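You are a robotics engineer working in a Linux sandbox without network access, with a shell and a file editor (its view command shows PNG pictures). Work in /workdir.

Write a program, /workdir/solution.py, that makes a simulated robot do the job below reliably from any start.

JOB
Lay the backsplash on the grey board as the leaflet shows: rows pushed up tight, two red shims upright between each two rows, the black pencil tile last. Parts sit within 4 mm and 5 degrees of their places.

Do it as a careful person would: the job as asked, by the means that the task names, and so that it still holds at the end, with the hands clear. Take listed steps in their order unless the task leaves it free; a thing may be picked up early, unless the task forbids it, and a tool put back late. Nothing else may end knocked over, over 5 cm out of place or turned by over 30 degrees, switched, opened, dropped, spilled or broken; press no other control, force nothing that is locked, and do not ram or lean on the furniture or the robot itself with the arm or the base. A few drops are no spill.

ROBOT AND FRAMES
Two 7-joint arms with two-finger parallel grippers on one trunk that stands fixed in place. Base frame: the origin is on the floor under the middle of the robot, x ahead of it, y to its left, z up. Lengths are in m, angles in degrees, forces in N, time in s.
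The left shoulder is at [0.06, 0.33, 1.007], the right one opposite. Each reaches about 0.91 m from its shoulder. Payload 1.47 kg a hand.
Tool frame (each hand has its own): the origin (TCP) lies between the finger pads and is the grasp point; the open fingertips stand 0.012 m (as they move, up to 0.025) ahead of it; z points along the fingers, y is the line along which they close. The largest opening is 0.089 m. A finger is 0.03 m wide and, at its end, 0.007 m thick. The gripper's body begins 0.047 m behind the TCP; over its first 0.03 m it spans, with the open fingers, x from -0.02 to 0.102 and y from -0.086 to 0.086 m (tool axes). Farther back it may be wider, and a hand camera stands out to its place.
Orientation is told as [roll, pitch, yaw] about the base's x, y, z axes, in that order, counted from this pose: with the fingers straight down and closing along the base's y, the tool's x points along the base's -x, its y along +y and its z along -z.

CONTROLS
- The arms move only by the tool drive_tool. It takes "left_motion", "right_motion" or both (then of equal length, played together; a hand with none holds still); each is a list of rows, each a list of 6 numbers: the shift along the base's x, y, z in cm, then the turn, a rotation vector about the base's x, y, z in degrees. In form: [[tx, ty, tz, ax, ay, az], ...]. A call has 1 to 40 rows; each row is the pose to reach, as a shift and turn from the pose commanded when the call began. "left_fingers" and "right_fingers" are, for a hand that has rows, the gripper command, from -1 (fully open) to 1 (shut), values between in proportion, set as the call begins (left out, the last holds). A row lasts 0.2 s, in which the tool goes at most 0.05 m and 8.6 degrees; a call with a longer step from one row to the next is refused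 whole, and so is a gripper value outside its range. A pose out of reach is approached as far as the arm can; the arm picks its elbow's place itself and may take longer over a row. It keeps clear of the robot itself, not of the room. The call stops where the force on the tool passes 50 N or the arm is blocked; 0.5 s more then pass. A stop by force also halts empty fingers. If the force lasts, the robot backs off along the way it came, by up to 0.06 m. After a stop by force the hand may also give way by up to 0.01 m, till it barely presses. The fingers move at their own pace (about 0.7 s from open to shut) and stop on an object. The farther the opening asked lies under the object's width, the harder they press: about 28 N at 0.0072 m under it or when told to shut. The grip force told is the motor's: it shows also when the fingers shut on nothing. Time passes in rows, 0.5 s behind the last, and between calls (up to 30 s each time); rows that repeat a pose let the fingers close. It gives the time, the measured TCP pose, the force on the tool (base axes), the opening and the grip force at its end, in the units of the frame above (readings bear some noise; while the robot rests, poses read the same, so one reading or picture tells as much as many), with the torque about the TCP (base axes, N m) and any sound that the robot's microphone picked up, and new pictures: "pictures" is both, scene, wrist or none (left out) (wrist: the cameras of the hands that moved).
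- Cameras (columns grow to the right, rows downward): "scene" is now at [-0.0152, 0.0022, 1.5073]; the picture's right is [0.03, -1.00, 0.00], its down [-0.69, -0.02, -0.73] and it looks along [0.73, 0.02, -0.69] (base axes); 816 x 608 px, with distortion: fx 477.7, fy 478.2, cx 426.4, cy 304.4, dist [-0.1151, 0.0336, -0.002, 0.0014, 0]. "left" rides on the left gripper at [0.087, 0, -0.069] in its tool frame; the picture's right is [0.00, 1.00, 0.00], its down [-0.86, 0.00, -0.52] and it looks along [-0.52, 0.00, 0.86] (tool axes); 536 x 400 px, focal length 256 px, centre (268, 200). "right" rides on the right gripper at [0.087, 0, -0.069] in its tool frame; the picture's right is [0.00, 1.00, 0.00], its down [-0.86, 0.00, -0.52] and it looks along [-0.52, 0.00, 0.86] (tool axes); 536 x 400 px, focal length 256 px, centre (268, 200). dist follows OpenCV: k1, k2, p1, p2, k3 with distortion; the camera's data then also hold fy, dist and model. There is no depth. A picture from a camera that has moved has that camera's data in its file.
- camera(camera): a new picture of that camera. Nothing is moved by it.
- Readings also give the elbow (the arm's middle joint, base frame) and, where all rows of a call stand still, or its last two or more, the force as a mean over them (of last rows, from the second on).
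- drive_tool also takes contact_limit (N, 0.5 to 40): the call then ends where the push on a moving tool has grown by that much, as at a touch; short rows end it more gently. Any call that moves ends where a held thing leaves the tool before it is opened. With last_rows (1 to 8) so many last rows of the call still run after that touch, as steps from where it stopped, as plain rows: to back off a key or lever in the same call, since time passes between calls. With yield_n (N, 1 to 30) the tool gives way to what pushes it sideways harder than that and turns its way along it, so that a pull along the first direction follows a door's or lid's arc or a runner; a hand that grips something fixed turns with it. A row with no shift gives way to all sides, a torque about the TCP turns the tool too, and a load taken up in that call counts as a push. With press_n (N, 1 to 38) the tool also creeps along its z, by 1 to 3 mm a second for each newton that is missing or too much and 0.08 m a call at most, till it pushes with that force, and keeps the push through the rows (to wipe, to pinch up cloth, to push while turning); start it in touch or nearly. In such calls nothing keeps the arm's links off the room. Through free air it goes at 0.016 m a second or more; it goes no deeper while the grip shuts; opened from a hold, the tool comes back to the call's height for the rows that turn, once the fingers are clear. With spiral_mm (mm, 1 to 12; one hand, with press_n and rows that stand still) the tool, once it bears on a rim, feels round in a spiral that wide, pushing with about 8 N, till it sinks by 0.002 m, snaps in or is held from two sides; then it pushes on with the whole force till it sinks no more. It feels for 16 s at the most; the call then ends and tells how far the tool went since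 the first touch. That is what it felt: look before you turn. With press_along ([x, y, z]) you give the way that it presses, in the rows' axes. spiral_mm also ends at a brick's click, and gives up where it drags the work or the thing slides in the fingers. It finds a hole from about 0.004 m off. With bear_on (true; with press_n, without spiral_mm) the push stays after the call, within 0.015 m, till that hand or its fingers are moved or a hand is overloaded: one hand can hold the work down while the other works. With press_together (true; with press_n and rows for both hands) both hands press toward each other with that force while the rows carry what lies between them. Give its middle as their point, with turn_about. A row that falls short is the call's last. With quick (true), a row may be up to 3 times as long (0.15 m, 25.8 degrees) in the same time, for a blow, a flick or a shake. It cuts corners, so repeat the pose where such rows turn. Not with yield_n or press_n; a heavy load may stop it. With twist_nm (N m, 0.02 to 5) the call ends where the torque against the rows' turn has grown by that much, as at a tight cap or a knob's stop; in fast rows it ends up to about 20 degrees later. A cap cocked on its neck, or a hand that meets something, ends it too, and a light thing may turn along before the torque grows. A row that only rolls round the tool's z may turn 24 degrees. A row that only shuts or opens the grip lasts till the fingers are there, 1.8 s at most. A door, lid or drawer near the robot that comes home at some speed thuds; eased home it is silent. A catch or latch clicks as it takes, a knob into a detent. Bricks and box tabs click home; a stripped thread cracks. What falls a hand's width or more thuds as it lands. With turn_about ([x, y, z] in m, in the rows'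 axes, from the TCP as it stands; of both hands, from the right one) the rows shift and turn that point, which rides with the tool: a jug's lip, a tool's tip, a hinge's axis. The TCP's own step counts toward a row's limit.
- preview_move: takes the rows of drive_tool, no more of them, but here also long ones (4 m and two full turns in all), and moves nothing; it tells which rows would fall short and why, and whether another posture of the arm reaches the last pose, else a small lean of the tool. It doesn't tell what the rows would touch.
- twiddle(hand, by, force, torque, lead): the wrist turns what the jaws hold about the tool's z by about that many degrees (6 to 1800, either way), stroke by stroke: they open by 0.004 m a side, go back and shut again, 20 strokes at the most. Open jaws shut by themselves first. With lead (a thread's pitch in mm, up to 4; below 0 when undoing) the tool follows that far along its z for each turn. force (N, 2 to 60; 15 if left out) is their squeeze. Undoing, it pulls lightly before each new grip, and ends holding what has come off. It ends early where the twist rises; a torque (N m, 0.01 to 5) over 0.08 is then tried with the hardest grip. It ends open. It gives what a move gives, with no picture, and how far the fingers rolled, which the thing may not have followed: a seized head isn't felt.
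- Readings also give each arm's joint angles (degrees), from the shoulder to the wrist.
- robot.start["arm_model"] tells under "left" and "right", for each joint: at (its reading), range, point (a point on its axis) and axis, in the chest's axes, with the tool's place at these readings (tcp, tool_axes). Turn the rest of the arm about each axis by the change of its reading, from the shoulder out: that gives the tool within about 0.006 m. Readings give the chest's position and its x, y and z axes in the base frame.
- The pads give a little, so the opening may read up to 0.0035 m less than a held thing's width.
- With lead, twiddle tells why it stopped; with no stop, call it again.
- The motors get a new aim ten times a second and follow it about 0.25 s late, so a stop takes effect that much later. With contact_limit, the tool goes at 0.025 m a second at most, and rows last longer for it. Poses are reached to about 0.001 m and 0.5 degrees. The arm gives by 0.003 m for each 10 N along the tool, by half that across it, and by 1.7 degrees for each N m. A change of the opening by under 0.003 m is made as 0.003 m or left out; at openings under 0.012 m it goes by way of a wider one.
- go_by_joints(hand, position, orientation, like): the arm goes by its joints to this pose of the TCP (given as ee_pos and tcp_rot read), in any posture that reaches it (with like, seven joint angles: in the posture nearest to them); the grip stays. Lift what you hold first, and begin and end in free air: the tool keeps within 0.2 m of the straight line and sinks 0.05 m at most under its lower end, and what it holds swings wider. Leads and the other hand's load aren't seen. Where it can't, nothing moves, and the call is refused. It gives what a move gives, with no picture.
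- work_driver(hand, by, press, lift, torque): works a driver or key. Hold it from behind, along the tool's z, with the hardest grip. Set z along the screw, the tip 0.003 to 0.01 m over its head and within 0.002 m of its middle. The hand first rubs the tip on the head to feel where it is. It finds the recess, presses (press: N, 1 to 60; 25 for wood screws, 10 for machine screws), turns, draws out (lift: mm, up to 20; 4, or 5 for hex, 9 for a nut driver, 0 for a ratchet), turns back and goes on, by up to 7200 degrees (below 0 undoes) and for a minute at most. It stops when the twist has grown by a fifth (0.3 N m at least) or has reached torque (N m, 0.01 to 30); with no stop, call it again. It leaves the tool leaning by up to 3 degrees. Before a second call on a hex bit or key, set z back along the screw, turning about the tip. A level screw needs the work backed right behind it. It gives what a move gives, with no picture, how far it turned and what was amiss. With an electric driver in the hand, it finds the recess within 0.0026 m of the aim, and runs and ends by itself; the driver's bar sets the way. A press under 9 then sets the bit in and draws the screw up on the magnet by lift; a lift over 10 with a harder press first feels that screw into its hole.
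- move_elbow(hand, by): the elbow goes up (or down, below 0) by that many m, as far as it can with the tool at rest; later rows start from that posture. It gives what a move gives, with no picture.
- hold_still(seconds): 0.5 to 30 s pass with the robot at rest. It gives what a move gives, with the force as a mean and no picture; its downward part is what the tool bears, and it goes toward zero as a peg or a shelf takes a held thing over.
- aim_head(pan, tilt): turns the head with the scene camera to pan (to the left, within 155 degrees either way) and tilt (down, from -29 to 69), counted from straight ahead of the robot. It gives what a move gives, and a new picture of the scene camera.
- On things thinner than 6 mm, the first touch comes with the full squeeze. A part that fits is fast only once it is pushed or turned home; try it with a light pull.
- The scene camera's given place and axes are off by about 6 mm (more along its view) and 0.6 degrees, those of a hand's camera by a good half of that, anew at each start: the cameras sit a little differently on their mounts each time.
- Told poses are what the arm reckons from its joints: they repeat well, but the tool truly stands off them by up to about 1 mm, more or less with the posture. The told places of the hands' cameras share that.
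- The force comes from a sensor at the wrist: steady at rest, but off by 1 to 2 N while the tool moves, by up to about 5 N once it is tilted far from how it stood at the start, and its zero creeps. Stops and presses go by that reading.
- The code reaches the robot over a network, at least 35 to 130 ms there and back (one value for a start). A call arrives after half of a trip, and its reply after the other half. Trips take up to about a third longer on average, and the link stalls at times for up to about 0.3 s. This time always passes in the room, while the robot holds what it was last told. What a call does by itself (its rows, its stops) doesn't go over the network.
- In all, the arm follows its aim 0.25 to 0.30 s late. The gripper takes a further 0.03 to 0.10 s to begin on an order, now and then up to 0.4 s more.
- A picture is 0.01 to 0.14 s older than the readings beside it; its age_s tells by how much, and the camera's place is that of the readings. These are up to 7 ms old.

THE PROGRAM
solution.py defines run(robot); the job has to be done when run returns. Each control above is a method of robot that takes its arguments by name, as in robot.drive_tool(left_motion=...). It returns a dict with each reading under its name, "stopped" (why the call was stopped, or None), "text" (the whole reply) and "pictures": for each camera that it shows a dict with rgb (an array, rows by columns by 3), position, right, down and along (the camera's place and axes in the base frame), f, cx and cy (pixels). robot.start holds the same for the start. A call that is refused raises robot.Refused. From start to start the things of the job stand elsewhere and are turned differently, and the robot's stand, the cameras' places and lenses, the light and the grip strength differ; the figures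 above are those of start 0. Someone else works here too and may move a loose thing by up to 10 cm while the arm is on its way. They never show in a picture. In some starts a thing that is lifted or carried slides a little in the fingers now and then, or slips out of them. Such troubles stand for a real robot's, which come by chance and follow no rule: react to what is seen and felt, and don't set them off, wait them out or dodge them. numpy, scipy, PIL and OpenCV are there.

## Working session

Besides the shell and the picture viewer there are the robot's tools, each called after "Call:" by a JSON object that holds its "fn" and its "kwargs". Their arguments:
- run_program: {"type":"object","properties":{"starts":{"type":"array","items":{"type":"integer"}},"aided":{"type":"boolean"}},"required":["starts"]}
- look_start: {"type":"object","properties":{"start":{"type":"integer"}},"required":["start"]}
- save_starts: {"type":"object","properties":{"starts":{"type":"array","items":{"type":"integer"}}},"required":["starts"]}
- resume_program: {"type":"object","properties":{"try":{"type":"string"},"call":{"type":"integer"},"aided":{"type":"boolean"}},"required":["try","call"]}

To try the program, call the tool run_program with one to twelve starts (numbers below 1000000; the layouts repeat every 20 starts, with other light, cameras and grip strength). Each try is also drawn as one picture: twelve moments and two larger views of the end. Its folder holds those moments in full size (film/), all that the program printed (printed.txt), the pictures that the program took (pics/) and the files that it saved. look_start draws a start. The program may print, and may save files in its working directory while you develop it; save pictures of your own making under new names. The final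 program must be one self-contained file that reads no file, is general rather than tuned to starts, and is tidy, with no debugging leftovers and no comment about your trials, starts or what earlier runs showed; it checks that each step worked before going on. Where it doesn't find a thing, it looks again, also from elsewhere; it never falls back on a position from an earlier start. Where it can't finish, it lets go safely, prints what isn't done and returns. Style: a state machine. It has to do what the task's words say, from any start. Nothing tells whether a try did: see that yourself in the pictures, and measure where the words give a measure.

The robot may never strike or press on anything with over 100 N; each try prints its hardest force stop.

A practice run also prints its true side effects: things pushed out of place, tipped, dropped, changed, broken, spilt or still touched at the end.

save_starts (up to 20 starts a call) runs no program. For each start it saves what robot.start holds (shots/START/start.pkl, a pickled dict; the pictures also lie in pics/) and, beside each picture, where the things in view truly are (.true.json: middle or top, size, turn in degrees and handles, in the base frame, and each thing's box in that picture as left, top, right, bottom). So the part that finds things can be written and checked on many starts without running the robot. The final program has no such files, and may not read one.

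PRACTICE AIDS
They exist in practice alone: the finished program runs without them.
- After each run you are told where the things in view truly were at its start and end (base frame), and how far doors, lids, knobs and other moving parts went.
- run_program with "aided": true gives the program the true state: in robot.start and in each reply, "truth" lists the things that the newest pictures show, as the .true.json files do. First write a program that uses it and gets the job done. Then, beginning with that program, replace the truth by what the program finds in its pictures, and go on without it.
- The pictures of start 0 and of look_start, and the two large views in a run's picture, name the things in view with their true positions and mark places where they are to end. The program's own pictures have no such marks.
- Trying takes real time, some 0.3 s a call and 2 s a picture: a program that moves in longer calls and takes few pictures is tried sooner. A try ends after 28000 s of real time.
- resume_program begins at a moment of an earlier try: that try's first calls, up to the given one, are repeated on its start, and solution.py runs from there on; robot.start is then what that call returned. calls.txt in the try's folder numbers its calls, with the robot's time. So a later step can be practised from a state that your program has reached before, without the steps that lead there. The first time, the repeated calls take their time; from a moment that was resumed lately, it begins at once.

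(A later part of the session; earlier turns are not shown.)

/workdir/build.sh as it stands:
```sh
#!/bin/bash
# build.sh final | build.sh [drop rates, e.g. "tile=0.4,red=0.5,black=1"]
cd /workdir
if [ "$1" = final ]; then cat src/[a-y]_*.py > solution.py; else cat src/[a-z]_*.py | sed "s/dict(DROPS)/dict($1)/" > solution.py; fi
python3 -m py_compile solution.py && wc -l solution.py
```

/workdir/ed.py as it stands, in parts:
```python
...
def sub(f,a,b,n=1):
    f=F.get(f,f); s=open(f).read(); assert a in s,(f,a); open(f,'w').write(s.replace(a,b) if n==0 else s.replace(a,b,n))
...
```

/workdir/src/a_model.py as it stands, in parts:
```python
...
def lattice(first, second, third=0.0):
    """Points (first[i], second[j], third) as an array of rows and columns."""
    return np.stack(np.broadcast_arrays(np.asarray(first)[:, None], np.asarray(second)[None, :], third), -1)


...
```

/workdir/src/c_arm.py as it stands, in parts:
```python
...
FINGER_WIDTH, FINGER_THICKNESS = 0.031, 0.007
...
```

```bash
cd /workdir && sed -n 421,803p src/e_job.py
```

```text
                    break
                room = max(room for _, room in self.grips(moved, self.slot))
                options.append((min(room, LEAST_ROOM + 0.005) - length / 20, room, moved))
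        _, room, moved = max(options, key=lambda option: option[0], default=(0, 0, None))
        if room < LEAST_ROOM or abs(part.axes[2, 2]) < 0.95:
            bench.loose.append(part)
            return self.make_room()
        self.drag(part, moved.origin - part.origin)
        bench.loose.append(moved)
        self.part, self.plan = moved, self.best_grip(moved, self.slot)
        return State.APPROACH if self.plan else State.CHOOSE

    def make_room(self):
        """Clear away the nearest loose part beside one that is hemmed in; failing that, try the grip as it is."""
        footprint = self.part.footprint
        for other in sorted(self.bench.loose, key=lambda other: other.distance(footprint).min()):
            if other is not self.part and other.distance(footprint).min() < AMPLE_ROOM + 0.007:
                plan = self.best_grip(other, None)
                if plan and plan.room >= LEAST_ROOM:
                    self.slot, self.part, self.plan = None, other, plan
                    return State.APPROACH
        return State.GRIP

    def drag(self, part, shift):
        """Press the fingertips lightly on a part's top, where they have room, and draw it along."""
        opening, poses = part.half[1] / 2, []
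        sole = lattice(np.linspace(-1, 1, 7), np.linspace(-1, 1, 5)) * (FINGER_WIDTH, opening + 2 * FINGER_THICKNESS, 0) / 2
        spots = [Frame(part.outward(part.half * (a, b, 1)), spin(self.arm.handy(wrap(part.yaw, 90) + turn)))
                 for a, b, turn in product((0, -0.5, 0.5), (0, -0.5, 0.5), (0, 90))]
        spot = max(spots, key=lambda spot: min(0.002, *(self.bench.clearance(spot.outward(sole) + way).min()
                                                        for way in (0, shift))))
        for tilt in TILTS:
            pose = pose_at(np.zeros(3), spot.yaw, tilt)
            corner = frame_of(pose).outward((-FINGER_WIDTH / 2 * (tilt > 0), 0, fingertip(opening)))
            poses.append(shifted(pose, spot.origin - corner))
        arm, pose = self.easiest(poses, self.arms)
        self.take(arm)
        self.hover(pose, opening)
        arm.glide(raised(pose, 0.015))
        if not arm.feel(raised(pose, -0.008), step=0.0015) or arm.pose[2] > pose[2] + 0.004:
            raise Setback(f"the {part.kind.name} was not felt")
        goal = shifted(arm.pose, shift * (1 + 0.001 / np.linalg.norm(shift)))
        arm.creep(arm.pose, goal, goal, step=0.0015, press_n=5, press_along=[0, 0, -1])
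        arm.glide(raised(arm.pose, 0.015))

    def grip(self):
        plan, part = self.plan, self.part
        self.bench.failed_grips.append(plan.tips)
        self.close_on(part, plan.pose, part.kind.size[1] + max(plan.room, LEAST_ROOM) - FINGER_THICKNESS)
        self.bench.failed_grips.pop()
        return State.CARRY if self.slot else State.PARK

    def close_on(self, part, pose, opening):
        """Feel the open fingers down beside a part and shut them; beside a flat shim they go right to the floor."""
        arm, normal = self.arm, part.axes[:, 2]
        rise = max(thing.top for thing in self.bench.things if thing.distance(pose[:3]) < 0.055) - part.top
        above = shifted(pose, normal * (part.kind.depth + max(rise, 0) + 0.004))
        arm.glide(at_height(above, max(arm.pose[2], above[2])), above, opening=opening)
        deepest, step = (shifted(pose, -0.005 * normal), 0.001) if part.kind is FLAT_SHIM else (pose, 0.0025)
        touched = arm.feel(deepest, deepest, step=step, limit=4.0)
        if touched and (arm.pose - pose)[:3] @ normal > 0.4 * part.kind.depth:
            raise Setback(f"the fingers met something beside the {part.kind.name}")
        arm.set_fingers(0.0)
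        if not arm.holds(part.kind.size[1]):
            raise Setback(f"the fingers missed the {part.kind.name}")
        self.held = Part(arm.tool.inward(part.origin) * (1, 0, 1), arm.tool.axes.T @ part.axes, part.kind)
        self.bench.loose.remove(part)

    # -- laying it

    def pose_for(self, origin, pitch=0.0, heading=None):
        """The pose that brings the held part's middle to a point, pitched so far, and by default along the rows."""
        heading = self.bench.board.yaw - 90 * self.arm.sign if heading is None else heading
        tilt = np.degrees(np.arctan2(self.held.axes[0, 2], -self.held.axes[2, 2])) + pitch
        pose = pose_at(np.zeros(3), heading, tilt)
        return shifted(pose, origin - frame_of(pose).outward(self.held.origin))

    def bring(self, *waypoints):
        """Lift the held part and carry it along some waypoints."""
        arm = self.arm
        z = max(waypoints[-1][2], arm.pose[2] + 0.04)
        arm.glide(*(at_height(pose, z) for pose in (arm.pose, *waypoints)))
        self.assure_hold()

    def assure_hold(self):
        if not self.arm.holds(self.held.kind.size[1]):
            raise Setback(f"the {self.held.kind.name} has left the fingers")

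    def let_go(self):
        self.arm.set_fingers(0.026 if self.held.kind is SHIM else self.arm.opening + 0.0045)
        self.held = None

    def carry(self):
        """Carry the part round the laid rows to above its slot."""
        slot, board = self.slot, self.bench.board
        above = self.pose_for(self.bench.target(slot, slot.slack).origin + CARRY_HEIGHT * UP)
        (u, v, _), far = board.inward(self.arm.pose[:3]), board.inward(above[:3])[0]
        if slot.kind is PENCIL:
            v = np.sign(v) * max(abs(v), PENCIL.size[0] / 2 + BOARD.size[1] / 2 + BATTEN_WIDTH)
        corner = pose_at(board.outward((far, v, 0)), *above[3:])
        self.bring(*([corner] if slot.kind is PENCIL or slot.row and far > u + 0.03 else []), above)
        return State.SET_DOWN

    def set_down(self):
        """Lower the part between its neighbours until it rests on the board, and let go of it."""
        slot = self.slot
        target = self.bench.target(slot, slot.slack)
        pose = self.thread_pencil(target.origin) if slot.kind is PENCIL else self.enter(target.origin)
        if not self.arm.feel(raised(pose, 0.002), raised(pose, -0.008)):
            raise Setback(f"the {slot.kind.name} did not come to rest")
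        self.let_go()
        self.bench.place(slot, target)
        return State.INSPECT

    def enter(self, origin):
        """Bring a tile or a shim to just above the board, shifting it a little wherever it meets a neighbour.

        A touch lower than the battens' tops is the board itself, met early by a part that has slid in the fingers.
        """
        arm, slot, axes = self.arm, self.slot, self.bench.board.axes
        low, high = self.bench.lane(slot)
        entry, pose = (self.pose_for(origin + axes[:, 1] * (np.clip(slot.v, low + margin, high - margin) - slot.v))
                       for margin in np.minimum((0.004, 0.0008), (high - low) / 2))
        arm.glide(at_height(entry, arm.pose[2]))
        for nudge in SHIM_NUDGES if slot.kind is SHIM else TILE_NUDGES:
            start = raised(shifted(entry, axes[:, :2] @ nudge), 0.003)
            arm.glide(at_height(arm.pose, start[2] + 0.016), raised(start, 0.016))
            if arm.feel(start, step=0.0015):
                if arm.pose[2] > entry[2] + BATTEN_HEIGHT - 0.0015:
                    continue
                start = at_height(start, arm.pose[2] + 0.0015)
                arm.creep(start)
            if not np.allclose(entry, pose) and arm.feel(start + pose - entry):
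                return raised(arm.pose + (entry - pose) * 0.3, -0.003)
            return raised(start + pose - entry, -0.003)
        raise Setback(f"the {slot.kind.name} does not go into its place")

    def thread_pencil(self, origin):
        """The pencil tile just fits: dip one end, feel for the board and the batten with it, then level the tile."""
        arm, way, lever = self.arm, self.bench.board.axes[:, 1] * -self.arm.sign, PENCIL.size[0] / 2
        dip, sag = 5.0, 0.0

        def dipped(pitch, shift, height):
            rise = np.sin(np.radians(pitch)) * lever
            return self.pose_for(origin + way * shift + (rise + height) * UP, sag - pitch)

        for start in (-0.012, -0.035):
            arm.glide(at_height(arm.pose, dipped(dip, start, 0.025)[2]), dipped(dip, start, 0.025))
            if not arm.feel(dipped(dip, start, -0.02), step=0.0015):
                raise Setback("the pencil tile did not find the board")
            height = arm.pose[2] - dipped(dip, start, 0.0)[2]
            arm.creep(dipped(dip, start, height + 0.003))
            if arm.feel(dipped(dip, start + 0.035, height + 0.003), limit=2.5):
                shift = (arm.pose - dipped(dip, 0.0, 0.0))[:3] @ way - 0.0006
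                sag = np.degrees(height / lever)
                arm.creep(dipped(dip + sag, shift, 0.003))
                arm.feel(dipped(0, shift, 0.003), step=0.001)
                return dipped(0, shift, 0.0)
        raise Setback("the pencil tile did not find the batten")

    def inspect(self):
        """Rise from the part and see where it has come to lie."""
        arm, slot = self.arm, self.slot
        view = arm.glide(raised(arm.pose, 0.012), raised(arm.pose, 0.045 if slot.kind is SHIM else 0.06), look=True)
        if slot.kind is SHIM:
            views = [view, self.hover(self.facing(slot.part), 0.056, look=True)]
            seen = fit_standing(views, slot.part, self.bench.board.origin[2] + 0.014)
        else:
            seen = refine([view], slot.part)
        if seen.match < 0.55:
            slot.fill(None)
            raise Setback(f"the {slot} is not where it was put")
        slot.part = seen
        return State.CHOOSE

    def shift(self):
        """Draw a laid tile to its place."""
        bench, slot = self.bench, self.slot
        shift = -bench.board.axes[:, :2] @ bench.residue(slot)[:2]
        self.drag(slot.part, shift)
        bench.place(slot, replace(slot.part, origin=slot.part.origin + shift))
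        return State.INSPECT

    def centre(self):
        """Bring a standing shim to its place along the joint by closing the fingers loosely on its edges."""
        bench, slot = self.bench, self.slot
        shim, goal = bench.target(slot, 0, bench.error(slot)[1]), bench.target(slot)
        self.take(min(self.arms, key=lambda arm: np.linalg.norm(arm.shoulder - shim.origin)))
        arm, start = self.arm, self.facing(shim)
        self.hover(start, 0.04)
        if arm.feel(start, step=0.003):
            raise Setback(f"the fingers met the {slot}")
        arm.set_fingers(SHIM.size[0] + 0.001)
        arm.feel(*[shifted(start, goal.origin - shim.origin)] * 2, limit=12.0)
        arm.set_fingers(0.04)
        bench.place(slot, goal)
        return State.INSPECT

    # -- pushing a row up tight

    def pusher(self, slot):
        """The arm, its pose at the touch with the part in its place, and the opening for the push."""
        board, poses = self.bench.board, []
        opening = min(slot.kind.size[0] - 0.024, 0.07)
        for tilt in TILTS:
            sine, cosine = np.sin(np.radians(tilt)), np.cos(np.radians(tilt))
            lead = 0.0145 * cosine + (0.0055 / cosine - fingertip(opening)) * sine
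            u = slot.u + slot.kind.size[1] / 2 + lead + slot.slack + 0.005
            poses.append(pose_at(board.outward((u, slot.v, 0.003 + hang(opening, tilt))), board.yaw, tilt))
        arm, start = self.easiest(poses, self.arms)
        return arm, shifted(start, -board.axes[:, 0] * (slot.slack + 0.005)), opening

    def push(self):
        """Push a part toward the near batten with the edges of both fingers, which also squares it."""
        bench, slot = self.bench, self.slot
        way, aim, (u, v, yaw) = bench.board.axes[:, 0], bench.aim(slot), bench.error(slot)
        arm, pose, opening = self.pusher(slot)
        self.take(arm)
        start = shifted(pose, way * (max(u, 0) + 0.005 + 0.0007 * abs(yaw)))
        self.hover(start, opening)
        arm.glide(raised(start, 0.018))
        if arm.feel(start, step=0.003, limit=4.0):
            raise Setback(f"the fingers met something behind the {slot}")
        force = 5.0 + 2 * slot.corrections
        if slot.backed and not aim:
            arm.feel(*[shifted(pose, -0.001 * force * way)] * 2, step=0.0007, limit=force)
        else:
            arm.feel(*[shifted(pose, aim * way)] * 3, step=0.0007, limit=force)
        slot.fill(bench.target(slot, max((arm.tool.origin - pose[:3]) @ way, 0), v), aim)
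        arm.glide(start, raised(start, CARRY_HEIGHT))
        return State.CHOOSE

    def check(self):
        """Measure all that is laid, in two pictures from above; the first one shows the faces of the shims."""
        bench, board = self.bench, self.bench.board
        poses = [pose_at(board.outward((u, 0.0, 0.13)), board.yaw, tilt) for u, tilt in ((0.15, 0), (0.01, 15))]
        self.take(self.arm if self.strain(self.arm, *poses) < 3 else self.easiest(poses[:1], self.arms)[0])
        views = [self.arm.glide(pose, opening=0.0, look=True) for pose in poses]
        for slot in bench.slots:
            if slot.part:
                if slot.kind is SHIM:
                    guess = bench.target(slot, 0, bench.error(slot)[1])
                    seen = fit_standing(views[:1], guess, board.origin[2] + 0.013)
                else:
                    seen = refine(views, slot.part, reach=0.008 if self.disturbed else 0.004)
                slot.part, slot.checked = seen if seen.match > 0.45 else None, True
        self.disturbed = False
        return State.CHOOSE

    # -- putting right a part that has strayed

    def park(self):
        """Put the held part down on a free spot of the table; a shim that is on its side or head is let topple."""
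        arm, kind, bench = self.arm, self.held.kind, self.bench
        upend, unsteady = kind in TO_UPEND, kind not in (*TILES, *TO_UPEND, SHIM)
        outward = bench.board.yaw + 90 * arm.sign * upend
        heading = outward if not upend or kind is FLAT_SHIM and self.held.axes[0, 0] > 0 else outward - 180 * arm.sign
        self.slot = None
        for spot in bench.free_spots(kind, outward, arm.sign, (0.28, 0.46) if upend else (0.22, 0.57)):
            pose = self.pose_for(spot.origin, 30.0 * unsteady, heading)
            if self.strain(arm, pose, self.pinching(spot) if upend else pose) < np.inf:
                break
        else:
            raise Setback(f"there is no free spot for the {kind.name}")
        self.bring(raised(pose, CARRY_HEIGHT + BOARD.size[2]))
        self.put_down(pose)
        self.let_go()
        arm.glide(raised(arm.pose, 0.04))
        if not unsteady:
            bench.loose.append(spot)
        self.part = spot
        if kind is FLAT_SHIM:
            return State.CHOOSE if bench.vacancy(spot.origin) is None else State.STAND_UP
        return State.TURN_OVER if upend else State.CHOOSE

    def put_down(self, pose):
        """Lower the held part from above a pose until it touches."""
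        self.arm.glide(raised(pose, 0.025))
        if not self.arm.feel(raised(pose, -0.015), step=0.0015):
            raise Setback(f"the {self.held.kind.name} did not come to rest")

    @staticmethod
    def pinching(part):
        """The pose in which the fingers' corners hold a flat part by one end, the hand leaning to that side."""
        axes = part.axes @ frame_of(pose_at(UP, 180, -25)).axes
        end = part.outward((0.0035 - part.half[0], 0, part.half[2] - part.kind.depth))
        return pose_of(Frame(end - axes @ (FINGER_WIDTH / 2, 0, fingertip(part.kind.size[1])), axes))

    def pinch(self):
        """Take the parked part by one end; a quarter turn of the hand then has it upright."""
        pose, opening = self.pinching(self.part), self.part.kind.size[1] + 0.012
        self.hover(pose, opening)
        self.close_on(self.part, pose, opening)

    def swing_up(self, pose):
        """Lift the pinched part and bend the wrist back, so that the part hangs upright above a pose."""
        above = raised(pose, 0.1)
        self.arm.glide(at_height(self.arm.pose, above[2]))
        self.arm.go(above, WRIST_BACK)
        self.assure_hold()

    def leave_upright(self):
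        arm, self.held = self.arm, None
        arm.set_fingers(arm.opening + 0.02)
        arm.glide(raised(arm.pose, 0.1))
        arm.rest()

    def stand_up(self):
        """Swing a flat shim upright and feel it into a rack's narrow groove; it is then searched for anew."""
        arm, board = self.arm, self.bench.board
        place = Frame(self.bench.vacancy(self.part.origin), board.axes)
        arm.rest()
        view = self.hover(pose_at(place.outward((-0.044, 0, 0.03)), board.yaw, 28), WIDEST, look=True)
        shim = self.bench.standing_shim(find_groove(view, place))
        self.pinch()
        seated = self.pose_for(shim.origin, 90, board.yaw)
        self.swing_up(seated)
        for nudge in GROOVE_NUDGES:
            above = raised(shifted(seated, board.axes[:, 0] * nudge), RACK[2] - RACK_FLOOR + 0.004)
            arm.glide(at_height(arm.pose, max(arm.pose[2], above[2])), above)
            arm.feel(above, at_height(above, seated[2] + 0.001), limit=2.5)
            if arm.pose[2] < seated[2] + 0.005:
                self.leave_upright()
                return State.CHOOSE
        raise Setback("the shim does not go into the rack")

    def turn_over(self):
        """Stand an upturned tile on its end and push it over onto its back; it is then searched for anew."""
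        arm, kind, heading = self.arm, self.part.kind, self.bench.board.yaw
        arm.rest()
        self.pinch()
        for spot in self.bench.free_spots(kind, heading, arm.sign, (0.22, 0.47)):
            foot = spot.outward(spot.half * (1, 0, -1))
            pose = self.pose_for(foot + spot.half[0] * UP, 90, heading)
            beyond = pose_at(foot + spot.axes @ (0.032, 0, kind.size[0] - 0.008 + hang(0, 0)), heading)
            if self.strain(arm, pose, beyond) < np.inf:
                break
        else:
            raise Setback(f"there is no room to turn the {kind.name}")
        self.swing_up(pose)
        self.put_down(pose)
        self.leave_upright()
        self.hover(beyond, 0.0)
        arm.glide(beyond)
        arm.feel(shifted(beyond, -0.04 * spot.axes[:, 0]), step=0.003, limit=4.0)
        return State.CHOOSE

    # -- trouble and the end

    def recover(self):
        """Put down what the hand still holds and draw back; the part in work has to be found anew."""
        arm, bench = self.arm, self.bench
        if self.held and arm.holds(self.held.kind.size[1]):
            if self.slot:
                self.take(arm)
                return State.PARK
            arm.feel(at_height(arm.pose, bench.table), step=0.003)
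        self.held = None
        if arm:
            if arm.reading("gripper_force") > 5:
                arm.set_fingers(arm.opening + 0.005)
            arm.glide(at_height(arm.pose, max(arm.pose[2], 0.85)))
        if self.head_mount is None:
            return State.FIND_BOARD if self.setbacks < len(HEAD_POSES) else State.FINISH
        bench.loose = [part for part in bench.loose if part is not self.part]
        self.disturbed, self.searches = any(slot.part for slot in bench.slots), 0
        return State.CHOOSE

    def finish(self):
        """Tell what isn't done, going by the last measurements, and take the hands away."""
        faults = ["the board is empty"]
        if self.bench:
            faults = [f"the {slot} is missing" for slot in self.bench.slots if not slot.part]
            faults += [f"the {slot} is off its place" for slot in self.bench.slots
                       if slot.part and not self.bench.in_place(slot, TOLERANCE)]
        print("Not done: " + "; ".join(faults) + "." if faults else "The backsplash is laid.")
        for arm in self.arms:
            arm.rest()
        return State.DONE


def run(robot):
    Job(robot).run()
```

```bash
cd /workdir && cat src/d_bench.py
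```

```text
# ------------------------------------------------------------------------------------------------------ bench

FINGER_GAP = 0.011            # a row is laid this far from the one before it, which leaves room for a finger
SHIM_PLAY = 0.0026            # a shim goes into a gap this much wider than itself, where it cannot topple
SPAN_U, SPAN_V = (-0.07, 0.36), (-0.62, 0.62)
LEAST_ROOM, AMPLE_ROOM = FINGER_THICKNESS + 0.0035, FINGER_THICKNESS + 0.011
# The corners of the hand camera and of the gripper's body, in the tool's frame.
HAND_CORNERS = np.array([(x, sign * y, z) for sign in (-1, 1) for x, y, z in
                         ((0.105, 0.03, -0.045), (0.115, 0.03, -0.09), (0.02, 0.08, -0.047), (-0.02, 0.08, -0.047))])


@dataclass(eq=False)
class Slot:
    """A part's place in the pattern.  The part is first set down slack farther from the near batten."""
    kind: Kind
    row: int
    u: float
    v: float
    slack: float
    part: Part = None
    pushed_to: float = None
    checked: bool = False
    corrections: int = 0

    @property
    def at_end(self):
        return abs(self.v) + self.kind.size[0] / 2 > SHIM_V

    @property
    def backed(self):
        """Whether something stops the part when it is pushed: the batten, a shim or, for the pencil, the last row."""
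        return self.row == 0 or self.at_end

    def fill(self, part, pushed_to=None):
        self.part, self.pushed_to, self.checked = part, pushed_to, False

    def __str__(self):
        return f"{self.kind.name} of row {self.row + 1} at {self.v * 1000:+.0f} mm"


def pattern():
    """The slots row by row, in the order of the work; the pencil tile makes a row of its own."""
    rows = []
    for row, tiles in enumerate(ROWS):
        near = row * PITCH
        slots = [Slot(kind, row, near + FULL[1] / 2, v, FINGER_GAP - JOINT * (row > 0)) for kind, v in tiles]
        if row:
            slots += [Slot(SHIM, row, near - JOINT / 2, v, SHIM_PLAY / 2) for v in (SHIM_V, -SHIM_V)]
        rows.append(slots)
    far = len(ROWS) * PITCH - JOINT
    return rows + [[Slot(PENCIL, len(ROWS), far + PENCIL.size[1] / 2, 0.0, FINGER_GAP)]]


class Bench:
    """What is known of the bench: the board, the racks, the loose parts, the filled slots and the failed grips."""

    def __init__(self, board):
        self.board = board
        self.rows = pattern()
        self.slots = [slot for row in self.rows for slot in row]
        self.loose, self.racks = [], {}
        self.found, self.doubted, self.failed_grips = [], [], []

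    # -- what stands where

    @property
    def table(self):
        return self.board.origin[2] - BOARD.size[2]

    @property
    def parts(self):
        return self.loose + [slot.part for slot in self.slots if slot.part]

    def block(self, u, v, length, width, height):
        """A fixed thing that stands on the table."""
        middle = self.board.outward((u, v, height / 2 - BOARD.size[2]))
        return Part(middle, self.board.axes, Kind("fixture", None, (length, width, height), None))

    @property
    def things(self):
        """The table, the board with its battens, the racks and the parts."""
        (length, width, height), wide = BOARD.size, BATTEN_WIDTH
        battens = [self.block((length - wide) / 2, sign * (width + wide) / 2, length + wide, wide,
                              height + BATTEN_HEIGHT) for sign in (-1, 1)]
        battens.append(self.block(-wide / 2, 0, wide, width, height + BATTEN_HEIGHT))
        flats = [self.block(0, 0, 2.0, 2.0, 0), self.block(length / 2, 0, length, width, height)]
        return flats + battens + list(self.racks.values()) + self.parts

    def floor(self, point):
        """The height of the highest thing under a point."""
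        return max(thing.top for thing in self.things if thing.distance(point) < 0)

    def over_board(self, point):
        return self.block(BOARD.size[0] / 2, 0, *BOARD.size).distance(point) < 0

    def over_rack(self, point):
        return any(rack.distance(point) < 0 for rack in self.racks.values())

    def standing_shim(self, point):
        """A shim that stands along the rows at a point: in a rack, on the board or on the table."""
        floor = self.table + RACK_FLOOR * self.over_rack(point) + BOARD.size[2] * self.over_board(point)
        return Part(point, spin(self.board.yaw + 90), SHIM).resting_on(floor)

    def vacancy(self, near):
        """A point on top of the rack on the side of another point where there is room for a shim, or None."""
        sign = np.sign(self.board.inward(near)[1])
        if sign not in self.racks:
            return None
        points = (self.racks[sign].outward((0, sign * way * (RACK[1] / 2 - 0.02), RACK[2] / 2)) for way in (-1, 0, 1))
        shims = [part for part in self.loose if part.kind.colour == "red" and self.over_rack(part.origin)]
        return next((point for point in points if all(shim.distance(point) > 0.035 for shim in shims)), None)

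    def missing(self):
        """The kinds of which fewer parts are known than the pattern asks for."""
        short = Counter(slot.kind.name for slot in self.slots) - Counter(part.kind.name for part in self.parts)
        return [kind for kind in (*TILES, SHIM) if short[kind.name]]

    def strayed(self, part):
        """Whether a loose part has toppled or rests on another thing; a flat shim waits for room in the rack."""
        if part.kind in TILES or part.kind is FLAT_SHIM and self.vacancy(part.origin) is None:
            return part.top > self.table + part.kind.size[2] + 0.003
        return part.kind is not SHIM or self.over_board(part.origin)

    def confirmed(self, part):
        """Take note of a doubt about a part; tells whether a search has just borne it out after the same doubt."""
        again = any(np.linalg.norm(point - part.origin) < 0.008 for point in self.doubted)
        self.doubted.append(part.origin)
        return again and part in self.found

    def admit(self, part):
        """Take note of a part that was found; if it lies all but in a place that is due, it counts as laid."""
        row = min(slot.row for slot in self.slots if not slot.part)
        slots = [slot for slot in self.rows[row] if not slot.part and slot.kind is part.kind and self.fits(slot, part)]
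        if slots:
            self.place(slots[0], part)
        else:
            self.loose.append(part)
            self.found.append(part)

    def place(self, slot, part):
        """Take note of a part in its slot; a tile is yet to be pushed, unless a later row stands behind it."""
        slot.fill(part, None if slot.kind is SHIM or self.open_behind(slot) else 0.0)

    # -- the pattern

    def target(self, slot, off_u=0.0, off_v=0.0):
        """The slot's part as it is to lie, or off that place by some amount."""
        return Part(self.board.outward((slot.u + off_u, slot.v + off_v, slot.kind.size[2] / 2)),
                    spin(self.board.yaw + 90), slot.kind)

    def error(self, slot, part=None):
        """How far a part, or else the slot's own, is from the slot's place: along u, along v and in yaw."""
        part = part or slot.part
        u, v, _ = self.board.inward(part.origin)
        return u - slot.u, v - slot.v, wrap(part.yaw - self.board.yaw - 90, slot.kind.turn)

    def residue(self, slot):
        """The error of a laid part, less what a push is still to remove and what its lane shows to be mismeasured."""
        u, v, yaw = self.error(slot)
        low, high = self.lane(slot)
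        v = np.clip(v, min(low - slot.v, 0), max(high - slot.v, 0))
        return np.array([0, v, 0] if slot.pushed_to is None else [u - slot.pushed_to, v, yaw])

    def in_place(self, slot, tolerance):
        """Whether a laid part is within tolerance; the tiles fix the yaw of a shim, so its lean is what counts."""
        u, v, angle = self.error(slot)
        if slot.kind is SHIM:
            angle = np.degrees(np.arccos(min(slot.part.axes[2, 2], 1)))
        return bool(np.all(np.abs([u, v, angle]) <= tolerance))

    def fits(self, slot, part):
        """Whether a part lies on the board so near a slot's place that a push or a shift brings it there."""
        u, v, yaw = self.error(slot, part)
        least = -0.006 if slot.kind is SHIM else 2 * self.aim(slot) - SHIM_PLAY
        return least < u < 0.015 and abs(v) < 0.01 and abs(yaw) < 6 and part.top < self.target(slot).top + 0.002

    def aim(self, slot):
        """How far short of its place a tile is to be pushed for now: it leaves a gap until its shim is in."""
        waiting = any(other.kind is SHIM and not other.part and abs(other.v - slot.v) < slot.kind.size[0] / 2
                      for other in self.rows[slot.row])
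        return SHIM_PLAY if waiting else 0.0

    def open_behind(self, slot):
        return not any(other.part for other in self.slots if other.row > slot.row)

    def lane(self, slot):
        """The range of v within which a slot's tile fits between the battens and its laid neighbours."""
        low, high = -BOARD.size[1] / 2, BOARD.size[1] / 2
        for other in self.rows[slot.row]:
            if other.part and other is not slot and other.kind is not SHIM and slot.kind is not SHIM:
                v = self.board.inward(other.part.origin)[1]
                if other.v > slot.v:
                    high = min(high, v - other.part.half[0])
                else:
                    low = max(low, v + other.part.half[0])
        return low + slot.kind.size[0] / 2, high - slot.kind.size[0] / 2

    # -- room for the hand

    def clearance(self, points, apart_from=None):
        """Distances, seen from above, of some points from all that rises above them; fingers thicken farther up."""
        distances = [np.ones(points.shape[:-1])]
        for thing in self.things:
            rise = thing.top - points[..., 2]
            if thing is not apart_from and rise.max() > 0.002:
                bulge = np.interp(rise, (0.0076, 0.008, 0.036, 0.045), (0, 0.007, 0.007, 0.016))
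                distances.append(np.where(rise > 0.002, thing.distance(points) - bulge, 1))
        return np.min(distances, 0)

    def room(self, part, tips):
        """The free width beside a part, on its worse side, for fingertips that go down to a frame."""
        if any(np.linalg.norm(tips.origin - failed.origin) < 0.006 and abs(tips.axes[:, 1] @ failed.axes[:, 1]) > 0.98
               for failed in self.failed_grips):
            return 0.0
        along, widths = np.linspace(-1, 1, 13) * (FINGER_WIDTH / 2 + 0.002), np.arange(0, AMPLE_ROOM, 0.0005)
        sides = np.array([lattice(along, sign * (part.half[1] + widths)) for sign in (-1, 1)])
        free = self.clearance(tips.outward(sides), part).min((0, 1)) > 0
        return AMPLE_ROOM if free.all() else widths[free.argmin()]

    def hand_is_clear(self, pose):
        """Whether the hand stays above all things, and in front of the leaflet, which leans back behind the board."""
        corners = frame_of(pose).outward(HAND_CORNERS)
        u, v, h = self.board.inward(corners).T
        if np.any((u > 0.335 + 0.6 * h) & (abs(v) < 0.27)):
            return False
        return h.min() > SHIM.size[2] + 0.005 or self.clearance(corners - 0.005 * UP).min() > 0

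    def free_spots(self, kind, yaw, sign, span_v):
        """A part laid at spots on one side of the table: first those with ample room, and of these the nearest."""
        us, vs = np.arange(0.21, kind.size[0] / 2 - 0.011, -0.015), sign * np.arange(*span_v, 0.015)
        spots = [Part(point, spin(yaw), kind).resting_on(self.table)
                 for point in self.board.outward(lattice(us, vs)).reshape(-1, 3)]
        rooms = self.clearance(np.array([spot.footprint for spot in spots])).min((1, 2))
        ways = np.linalg.norm([spot.origin - self.board.outward((0.13, 0, 0)) for spot in spots], axis=1)
        return [spots[k] for k in np.argsort(ways / 50 - np.minimum(rooms, 0.035))]
```

```bash
cd /workdir && cat src/b_vision.py; cat ev.sh seg.sh lv.sh
```

```text
# ----------------------------------------------------------------------------------------------------- vision

def ramp(values, low, high):
    return np.clip((values - low) / (high - low), 0, 1)


def softened(misses):
    """Misses with the large ones shrunk, so that outliers weigh little in a sum of squares."""
    return np.sign(misses) * np.sqrt(np.log1p(misses ** 2))


class View:
    """A picture with its camera's pose, corrected for the way the camera sits on its mount."""

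    def __init__(self, picture, mount=np.zeros(6), grey=None, hidden=()):
        self.picture = picture
        self.logs = np.log(np.asarray(picture["rgb"], np.float32) + 5)
        self.grey = np.zeros(3, np.float32) if grey is None else grey
        self.signals = {}
        self.remount(mount)
        self.clear = np.zeros(self.logs.shape[:2], np.float32)
        self.clear[2:-2, 2:-2] = 1
        self.clear[self.silhouette(hidden) > 0] = 0

    def remount(self, mount):
        told = Frame(np.array(self.picture["position"], float),
                     np.column_stack([self.picture[k] for k in ("right", "down", "along")]))
        self.camera = Frame(told.outward(mount[:3]), told.axes @ Rotation.from_rotvec(mount[3:]).as_matrix())

    def project(self, points):
        local, lens = self.camera.inward(points), self.picture
        depth = np.maximum(local[..., 2], 0.01)
        x, y = local[..., 0] / depth, local[..., 1] / depth
        if lens.get("dist") is not None:
            k1, k2, p1, p2, k3 = lens["dist"]
            r2 = x * x + y * y
            gain = 1 + r2 * (k1 + r2 * (k2 + r2 * k3))
            x, y = (x * gain + 2 * p1 * x * y + p2 * (r2 + 2 * x * x),
                    y * gain + p1 * (r2 + 2 * y * y) + 2 * p2 * x * y)
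        return np.stack([lens["f"] * x + lens["cx"], lens.get("fy", lens["f"]) * y + lens["cy"]], -1)

    def silhouette(self, blocks):
        """A mask of the pixels that some blocks take up, each given by its corners."""
        mask = np.zeros(self.clear.shape, np.uint8)
        for corners in blocks:
            cv2.fillConvexPoly(mask, cv2.convexHull((4 * self.project(corners)).astype(np.int32)), 1, shift=2)
        return mask

    def along_ray(self, point, z):
        """The point at height z that the camera sees in line with the given one."""
        ray = point - self.camera.origin
        return point + ray * (z - point[2]) / ray[2]

    @staticmethod
    def read(image, pixels):
        """Values of an image at a two-dimensional array of pixel positions."""
        pixels = pixels.astype(np.float32)
        return cv2.remap(image, pixels[..., 0], pixels[..., 1], cv2.INTER_LINEAR)

    def signal(self, colour):
        """An image that runs from 0 to about 1 with the likeness to a colour; the board serves as grey card."""
        if colour not in self.signals:
            r, g, b = np.moveaxis(self.logs - self.grey, -1, 0)
            light, cool, green = (r + g + b) / 3, b - r, g - (r + b) / 2
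            neutral = np.minimum(ramp(-cool, -0.30, -0.12), ramp(-green, -0.14, -0.07))
            self.signals[colour] = {
                "grey": lambda: ramp(cool, 0.0, 0.4),
                "white": lambda: ramp(b, -0.3, 0.45) * neutral,
                "green": lambda: ramp(green, 0.02, 0.17) * ramp(cool, -0.40, -0.15),
                "blue": lambda: ramp(cool, -0.05, 0.35) * ramp(-green, -0.14, -0.06),
                "black": lambda: ramp(-r, 0.0, 0.7) * ramp(cool, -0.45, -0.2) * neutral,
                "red": lambda: ramp(r - g, 0.25, 0.9),
                "bare": lambda: ramp(-abs(cool + 0.22), -0.105, -0.045) * ramp(light, -0.5, -0.25) * neutral,
            }[colour]().astype(np.float32)
        return self.signals[colour]

    def unexplained(self, colour, known):
        """The signal of a colour, apart from what the known parts account for; bare clay does not pass for white."""
        blocks = [part.outward(CORNERS * (part.half + 0.003)) for part in known if part.kind.colour == colour]
        signal = self.signal(colour) * self.clear * (1 - self.silhouette(blocks))
        return signal * (1 - self.signal("bare")) if colour == "white" else signal

    def mean_logs(self, points):
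        """The median log colour at those of the points that are in sight."""
        pixels = self.project(points.reshape(1, -1, 3))
        return np.median(self.read(self.logs, pixels)[self.read(self.clear, pixels) > 0.99], axis=0)


def search(view, kind, frame, span_u, span_v, floor, known=(), cell=0.002):
    """Further parts of a kind that lie flat at the height floor within two spans of a frame, the best first."""
    length, width, height = kind.size
    border = int(np.hypot(length, width) / 2 / cell) + 8
    us, vs = (np.arange(low - border * cell, high + border * cell, cell) for low, high in (span_u, span_v))
    points = frame.outward(lattice(us, vs))
    points[..., 2] = floor + (kind.glaze.foot + height) / 2
    pixels = view.project(points)
    plan, seen = view.read(view.signal(kind.colour), pixels), view.read(view.clear, pixels) > 0.99
    fresh = view.read(view.unexplained(kind.colour, known), pixels)
    core = cv2.blur(plan * seen, (int(0.6 * width / cell) | 1,) * 2) > 0.4
    core[:border] = core[-border:] = core[:, :border] = core[:, -border:] = False
    middles = np.argwhere(core)
    if not len(middles):
        return []
    inside, outside = (cv2.blur(np.where(seen, image, fill).astype(np.float32), (2, 2)).ravel()
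                       for image, fill in (((plan + 3 * fresh) / 4, 0.2), (fresh, 0.6)))
    along, across = np.linspace(-1, 1, 12) * (length / 2 - 0.005), np.linspace(-1, 1, 6) * (width / 2 - 0.005)
    strips = [lattice(along, [sign * (width / 2 + 0.0055)]) for sign in (-1, 1)]
    strips += [lattice([sign * (length / 2 + 0.0055)], across) for sign in (-1, 1)]
    index = middles @ (len(vs), 1)
    yaws = np.arange(-kind.turn / 2, kind.turn / 2, np.degrees(0.004 / length))

    def mean(image, offsets, yaw):
        steps = np.ceil(offsets.reshape(-1, 3) @ spin(yaw)[:2].T / cell).astype(int) @ (len(vs), 1)
        return image[index[:, None] + steps].mean(1)

    scores = []
    for yaw in yaws:
        around = np.array([mean(outside, strip, yaw) for strip in strips])
        scores.append(mean(inside, lattice(along, across), yaw) - (around.max(0) + around.mean(0)) / 2)
    best, turns = np.max(scores, 0), yaws[np.argmax(scores, 0)]
    found = []
    while best.max() > 0.28:
        k = best.argmax()
        origin = np.append(points[tuple(middles[k])][:2], floor + height / 2)
        found.append(Part(origin, spin(frame.yaw + turns[k]), kind, best[k]))
        best[found[-1].distance(points[middles[:, 0], middles[:, 1]]) < 0.4 * width] = 0
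    return found


def red_patches(view, frame, span_u, span_v, z, known=(), cell=0.001):
    """The middles of further shim-sized red patches within two spans of a frame, taken to lie at height z."""
    points = frame.outward(lattice(np.arange(*span_u, cell), np.arange(*span_v, cell)))
    points[..., 2] = z
    red = (view.read(view.unexplained("red", known), view.project(points)) > 0.4).astype(np.uint8)
    count, labels = cv2.connectedComponents(cv2.morphologyEx(red, cv2.MORPH_OPEN, np.ones((5, 5))))
    patches = sorted((points[labels == label] for label in range(1, count)), key=len, reverse=True)
    return [patch.mean(0) for patch in patches if 0.0001 < len(patch) * cell ** 2 < 0.003]


def outline(view, part, above):
    """Points (in the part's axes) on the edges that bound the part's colour in a view, with the edges' ways."""
    foot, _, radius, rim = part.kind.glaze
    half = part.half - (rim, rim, 0)
    bounds = np.array([UP * foot - half, half])
    eye = part.inward(view.camera.origin)
    facing = np.array([eye < bounds[0], eye > bounds[1]])
    points, ways = [], []
    for way, (a, b) in enumerate(((1, 2), (0, 2), (0, 1))):
        low, high = bounds[:, way]
        for i, j in ((0, 0), (0, 1), (1, 0), (1, 1)):
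            if facing[i, a] == facing[j, b] or high - low < 0.0125:
                continue
            corner, outward, direction = np.zeros(3), np.zeros(3), np.eye(3)[way]
            corner[[a, b]], outward[[a, b]] = (bounds[i, a], bounds[j, b]), (2 * i - 1, 2 * j - 1)
            if outward[2] > 0:
                normal = np.cross(direction, eye - corner)
                corner += radius * (normal * np.sign(normal @ outward) / np.linalg.norm(normal) - outward)
            stations = np.linspace(low + 0.003, high - 0.003, int(np.clip((high - low) / 0.002, 8, 30)))
            points += [corner + direction * station for station in stations]
            ways += [direction] * len(stations)
    keep = part.outward(points)[:, 2] > above
    return np.array(points)[keep], np.array(ways)[keep]


Edges = namedtuple("Edges", "points pixels normals strengths doubts")


def edges(view, part, reach, above):
    """Where the colour ends across a part's outline, up to reach away from it."""
    points, ways = outline(view, part, above)
    if not len(points):
        return Edges(points, np.zeros((0, 2)), np.zeros((0, 2)), np.zeros(0), np.zeros(0))
    pixels = view.project(part.outward(points))
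    tangents = view.project(part.outward(points + 0.001 * ways)) - pixels
    tangents /= np.linalg.norm(tangents, axis=1, keepdims=True) + 1e-9
    normals = tangents[:, ::-1] * (1, -1)
    normals *= np.sign(((pixels - view.project(part.origin)) * normals).sum(1, keepdims=True))
    foot, doubt, *_ = part.kind.glaze
    lower = points - UP * doubt * np.isclose(points[:, 2:] + part.half[2], foot)
    doubts = abs(((view.project(part.outward(lower)) - pixels) * normals).sum(1))

    span = max(2.5, reach * view.picture["f"] / np.linalg.norm(part.origin - view.camera.origin))
    offsets = np.arange(-np.ceil(span) - 2, np.ceil(span) + 2.1, 0.5)
    lines = pixels[:, None] + offsets[:, None] * normals[:, None]
    profiles = np.mean([view.read(view.signal(part.kind.colour), lines + k * tangents[:, None]) for k in (-1, 0, 1)], 0)
    seen = view.read(view.clear, lines) > 0.99
    drops = (profiles[:, :-6] - profiles[:, 6:] + profiles[:, 2:-4] - profiles[:, 4:-2]) * (seen[:, :-6] & seen[:, 6:])
    offsets = offsets[3:-3]
    peak = np.clip((drops * (1 - 0.3 * (offsets / span) ** 2)).argmax(1), 1, len(offsets) - 2)
    before, top, after = (drops[np.arange(len(points)), peak + k] for k in (-1, 0, 1))
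    shifts = offsets[peak] + 0.25 * np.clip((after - before) / np.maximum(2 * top - before - after, 1e-6), -2, 2)
    keep = seen[:, seen.shape[1] // 2 - 4:seen.shape[1] // 2 + 5].all(1)
    return Edges(*(values[keep] for values in (points, pixels + shifts[:, None] * normals, normals, top, doubts)))


# How far a part may be off along and about its own axes; it turns about the middle of its underside.
FLAT, UNTURNED = (0.01, 0.01, 0, 0, 0, 10), (0.01, 0.01, 0, 0, 0, 0)
LEANING, ANY_WAY = (0.008, 0.001, 0, 8, 0, 1), (0.01, 0.01, 0.01, 10, 10, 10)


def refine(views, part, freedom=FLAT, reach=0.008, above=-np.inf, start=(0, 0, 0, 0, 0, 0)):
    """Fit a part's outline to the pictures; its match is the share of the outline that they bear out."""
    scale = np.array(freedom, float)

    def moved(steps):
        change, foot = steps * scale, -part.half * UP
        turn = Rotation.from_rotvec(change[3:], degrees=True).as_matrix()
        return replace(part, origin=part.outward(change[:3] + foot - turn @ foot), axes=part.axes @ turn)

    def misses(steps, found):
        trial = moved(steps)
        return np.concatenate([((view.project(trial.outward(edge.points)) - edge.pixels) * edge.normals).sum(1)
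                               / np.hypot(1, edge.doubts / 1.5) for view, edge in zip(views, found)])

    steps = np.array(start, float)
    for span, softness in ((reach, 3.0), (reach * 0.6, 2.0), (reach * 0.3, 1.5), (0.0015, 1.5)):
        found = [edges(view, moved(steps), span, above) for view in views]
        strong = np.concatenate([edge.strengths for edge in found]) > 0.2
        if strong.sum() < 8:
            return replace(part, match=0.0)
        steps = least_squares(lambda s: np.append(softened(misses(s, found)[strong] / softness), s), steps,
                              max_nfev=15).x
    return replace(moved(steps), match=np.mean(strong & (abs(misses(steps, found)) < 1.8)))


def best_match(parts):
    return max(parts, key=lambda part: part.match, default=None)


def fit_standing(views, shim, above):
    """Fit an upright shim that may lean either way; only what is above a height is in sight."""
    return best_match(refine(views, shim, LEANING, above=above, start=(0, 0, 0, lean, 0, 0)) for lean in (0, -2, 2))


def red_masks(views, near, known):
    """In each view, the red pixels about a point that belong to none of the known shims."""
    return [(view.unexplained("red", known) > 0.5) * view.silhouette([near + 0.045 * CORNERS]) for view in views]


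def triangulate(views, masks, near):
    """The point in line with the middles of the masks."""
    middles = [np.argwhere(mask).mean(0)[::-1] for mask in masks]
    return least_squares(lambda point: np.ravel([view.project(point) for view in views] - np.array(middles)),
                         near, x_scale=0.001).x


def overlap(views, masks, shim):
    """How well a shim's silhouettes agree with the masks, from 0 to 1."""
    drawn = [view.silhouette(shim.outward(SHIM_BLOCKS)) for view in views]
    shared = sum(cv2.countNonZero(mask & shape) for mask, shape in zip(masks, drawn))
    return shared / (sum(map(cv2.countNonZero, masks + drawn)) - shared)


def fit_fallen(views, masks, middle):
    """The shim, in whatever attitude, that agrees best with the masks."""
    agreement = partial(overlap, views, masks)
    attitudes = Rotation.from_quat(np.random.default_rng(0).normal(size=(1500, 4))).as_matrix()
    trials = sorted((Part(middle - 0.002 * axes[:, 2], axes, SHIM) for axes in attitudes), key=agreement)
    return max((refine(views, trial, ANY_WAY, 0.005) for trial in trials[-12:]), key=agreement)


def find_groove(view, guess, cell=0.0002):
    """The middle of a rack's dark groove near a frame whose first axis runs across it."""
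    points = guess.outward(lattice(np.arange(-0.01, 0.01, cell), np.linspace(-0.012, 0.012, 13)))
    width = round(GROOVE / cell)
    light = np.convolve(view.read(view.logs[..., 0], view.project(points)).mean(1), np.ones(width), "valid")
    return points[light.argmin() + width // 2].mean(0)


def find_screw(view, guess, radius):
    """The pixel of a dark screw head on a batten within radius of a guess, or None."""
    cell, rim = 0.0004, 18
    steps = np.arange(-int(radius / cell) - rim, int(radius / cell) + rim + 1) * cell
    points = guess + lattice(steps, steps)
    pixels = view.project(points)
    red = view.read(np.exp(view.logs[..., 0]), pixels)
    offsets = lattice(*[np.arange(-rim, rim + 1) * cell] * 2)
    distance = np.linalg.norm(offsets, axis=-1)
    ring, disc = ((distance > 0.0052) & (distance < 0.007)).astype(np.uint8), (distance < 0.0018).astype(np.uint8)
    around = cv2.erode(red * (view.read(view.clear, pixels) > 0.99), ring)
    score = ((around - cv2.dilate(red, disc)) / (around + 10))[rim:-rim, rim:-rim]
    i, j = np.unravel_index(score.argmax(), score.shape)
    if score[i, j] < 0.2:
        return None
    patch = red[i:i + 2 * rim + 1, j:j + 2 * rim + 1]
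    bright, dark = np.median(patch[ring > 0]), patch[disc > 0].mean()
    weights = ramp((bright - patch) / (bright - dark), 0.25, 0.75) * (distance < 0.0062)
    return view.project(points[i + rim, j + rim] + np.tensordot(weights, offsets, 2) / weights.sum())

#!/bin/bash
for d in /workdir/runs/$(printf %03d $1)_*; do echo "== ${d##*start}: $(tail -1 $d/log.txt | sed 's/EVENTS//; s/carry:TEST drop of/drop/g; s/the //g; s/ tile//g; s/a part slipped from \(left\|right\) hand/SLIP/g' | tr '|' '\n' | awk '{k=$0; sub(/^ *[0-9]+:/,"",k); c[k]++; if (c[k]<=4) printf "%s|", $0; else if (c[k]==5) printf " (more%s)|", k}' | sed 's/ | */|/g' | cut -c1-900)"; done
#!/bin/bash
# seg.sh RUN START FROM TO [all]
cd /workdir; ./lv.sh $1 $2; a=$(grep -n "#$3 " /tmp/l.txt | head -1 | cut -d: -f1); b=$(grep -n "#$4 " /tmp/l.txt | head -1| cut -d: -f1); [ -z "$b" ] && b='$'
if [ -n "$5" ]; then sed -n "${a},${b}p" /tmp/l.txt; else sed -n "${a},${b}p" /tmp/l.txt | grep -v "^ #.* n[0-9]* .*w0.0[0-9]* $"; fi | grep -v "^CHOOSE" | grep -v "^ check .* tile" | grep -v "^CHECK" | sed 's/\[None\]//; s/uvh//' | cut -c1-200
#!/bin/bash
# lv.sh RUN START : condensed log into /tmp/l.txt
sed -E 's/ j\[[^]]*\]//; s/ +/ /g; s/contact_limit/cl/; s/stopped in row ([0-9]+) \([a-z ]*\)/@\1/; s/ t[0-9.]+ drive//' /workdir/runs/$(printf %03d $1)_start$2/log.txt | cut -c1-230 > /tmp/l.txt
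```

```bash
cd /workdir && awk 'length>120{print FILENAME": "FNR": "length}' src/[a-e]_*.py; cat ed.py
```

```text
src/e_job.py: 447: 124
F={'A':'src/a_model.py','B':'src/b_vision.py','C':'src/c_arm.py','D':'src/d_bench.py','J':'src/e_job.py','Z':'src/z_dev.py'}
def sub(f,a,b,n=1):
    f=F.get(f,f); s=open(f).read(); assert a in s,(f,a); open(f,'w').write(s.replace(a,b) if n==0 else s.replace(a,b,n))
def between(f,a,b,new):
    f=F.get(f,f); s=open(f).read(); i=s.index(a); j=s.index(b,i) if b else len(s); open(f,'w').write(s[:i]+new+s[j:])
```

```bash
cd /workdir && python3 - <<'E'
from ed import *
sub('J',"""        sole = lattice(np.linspace(-1, 1, 7), np.linspace(-1, 1, 5)) * (FINGER_WIDTH, opening + 2 * FINGER_THICKNESS, 0) / 2
""","""        sole = lattice(np.linspace(-0.5, 0.5, 7) * FINGER_WIDTH, np.linspace(-1, 1, 5) * (opening / 2 + FINGER_THICKNESS))
""")
sub('J',"""        sole = lattice(np.linspace(-0.5, 0.5, 7) * FINGER_WIDTH, np.linspace(-1, 1, 5) * (opening / 2 + FINGER_THICKNESS))
""","""        span = opening + 2 * FINGER_THICKNESS
        sole = lattice(np.linspace(-0.5, 0.5, 7) * FINGER_WIDTH, np.linspace(-0.5, 0.5, 5) * span)
""")
E
./build.sh "tile=0.2,red=0.6,black=1,flip=0.1"
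```

```text
1823 solution.py
```

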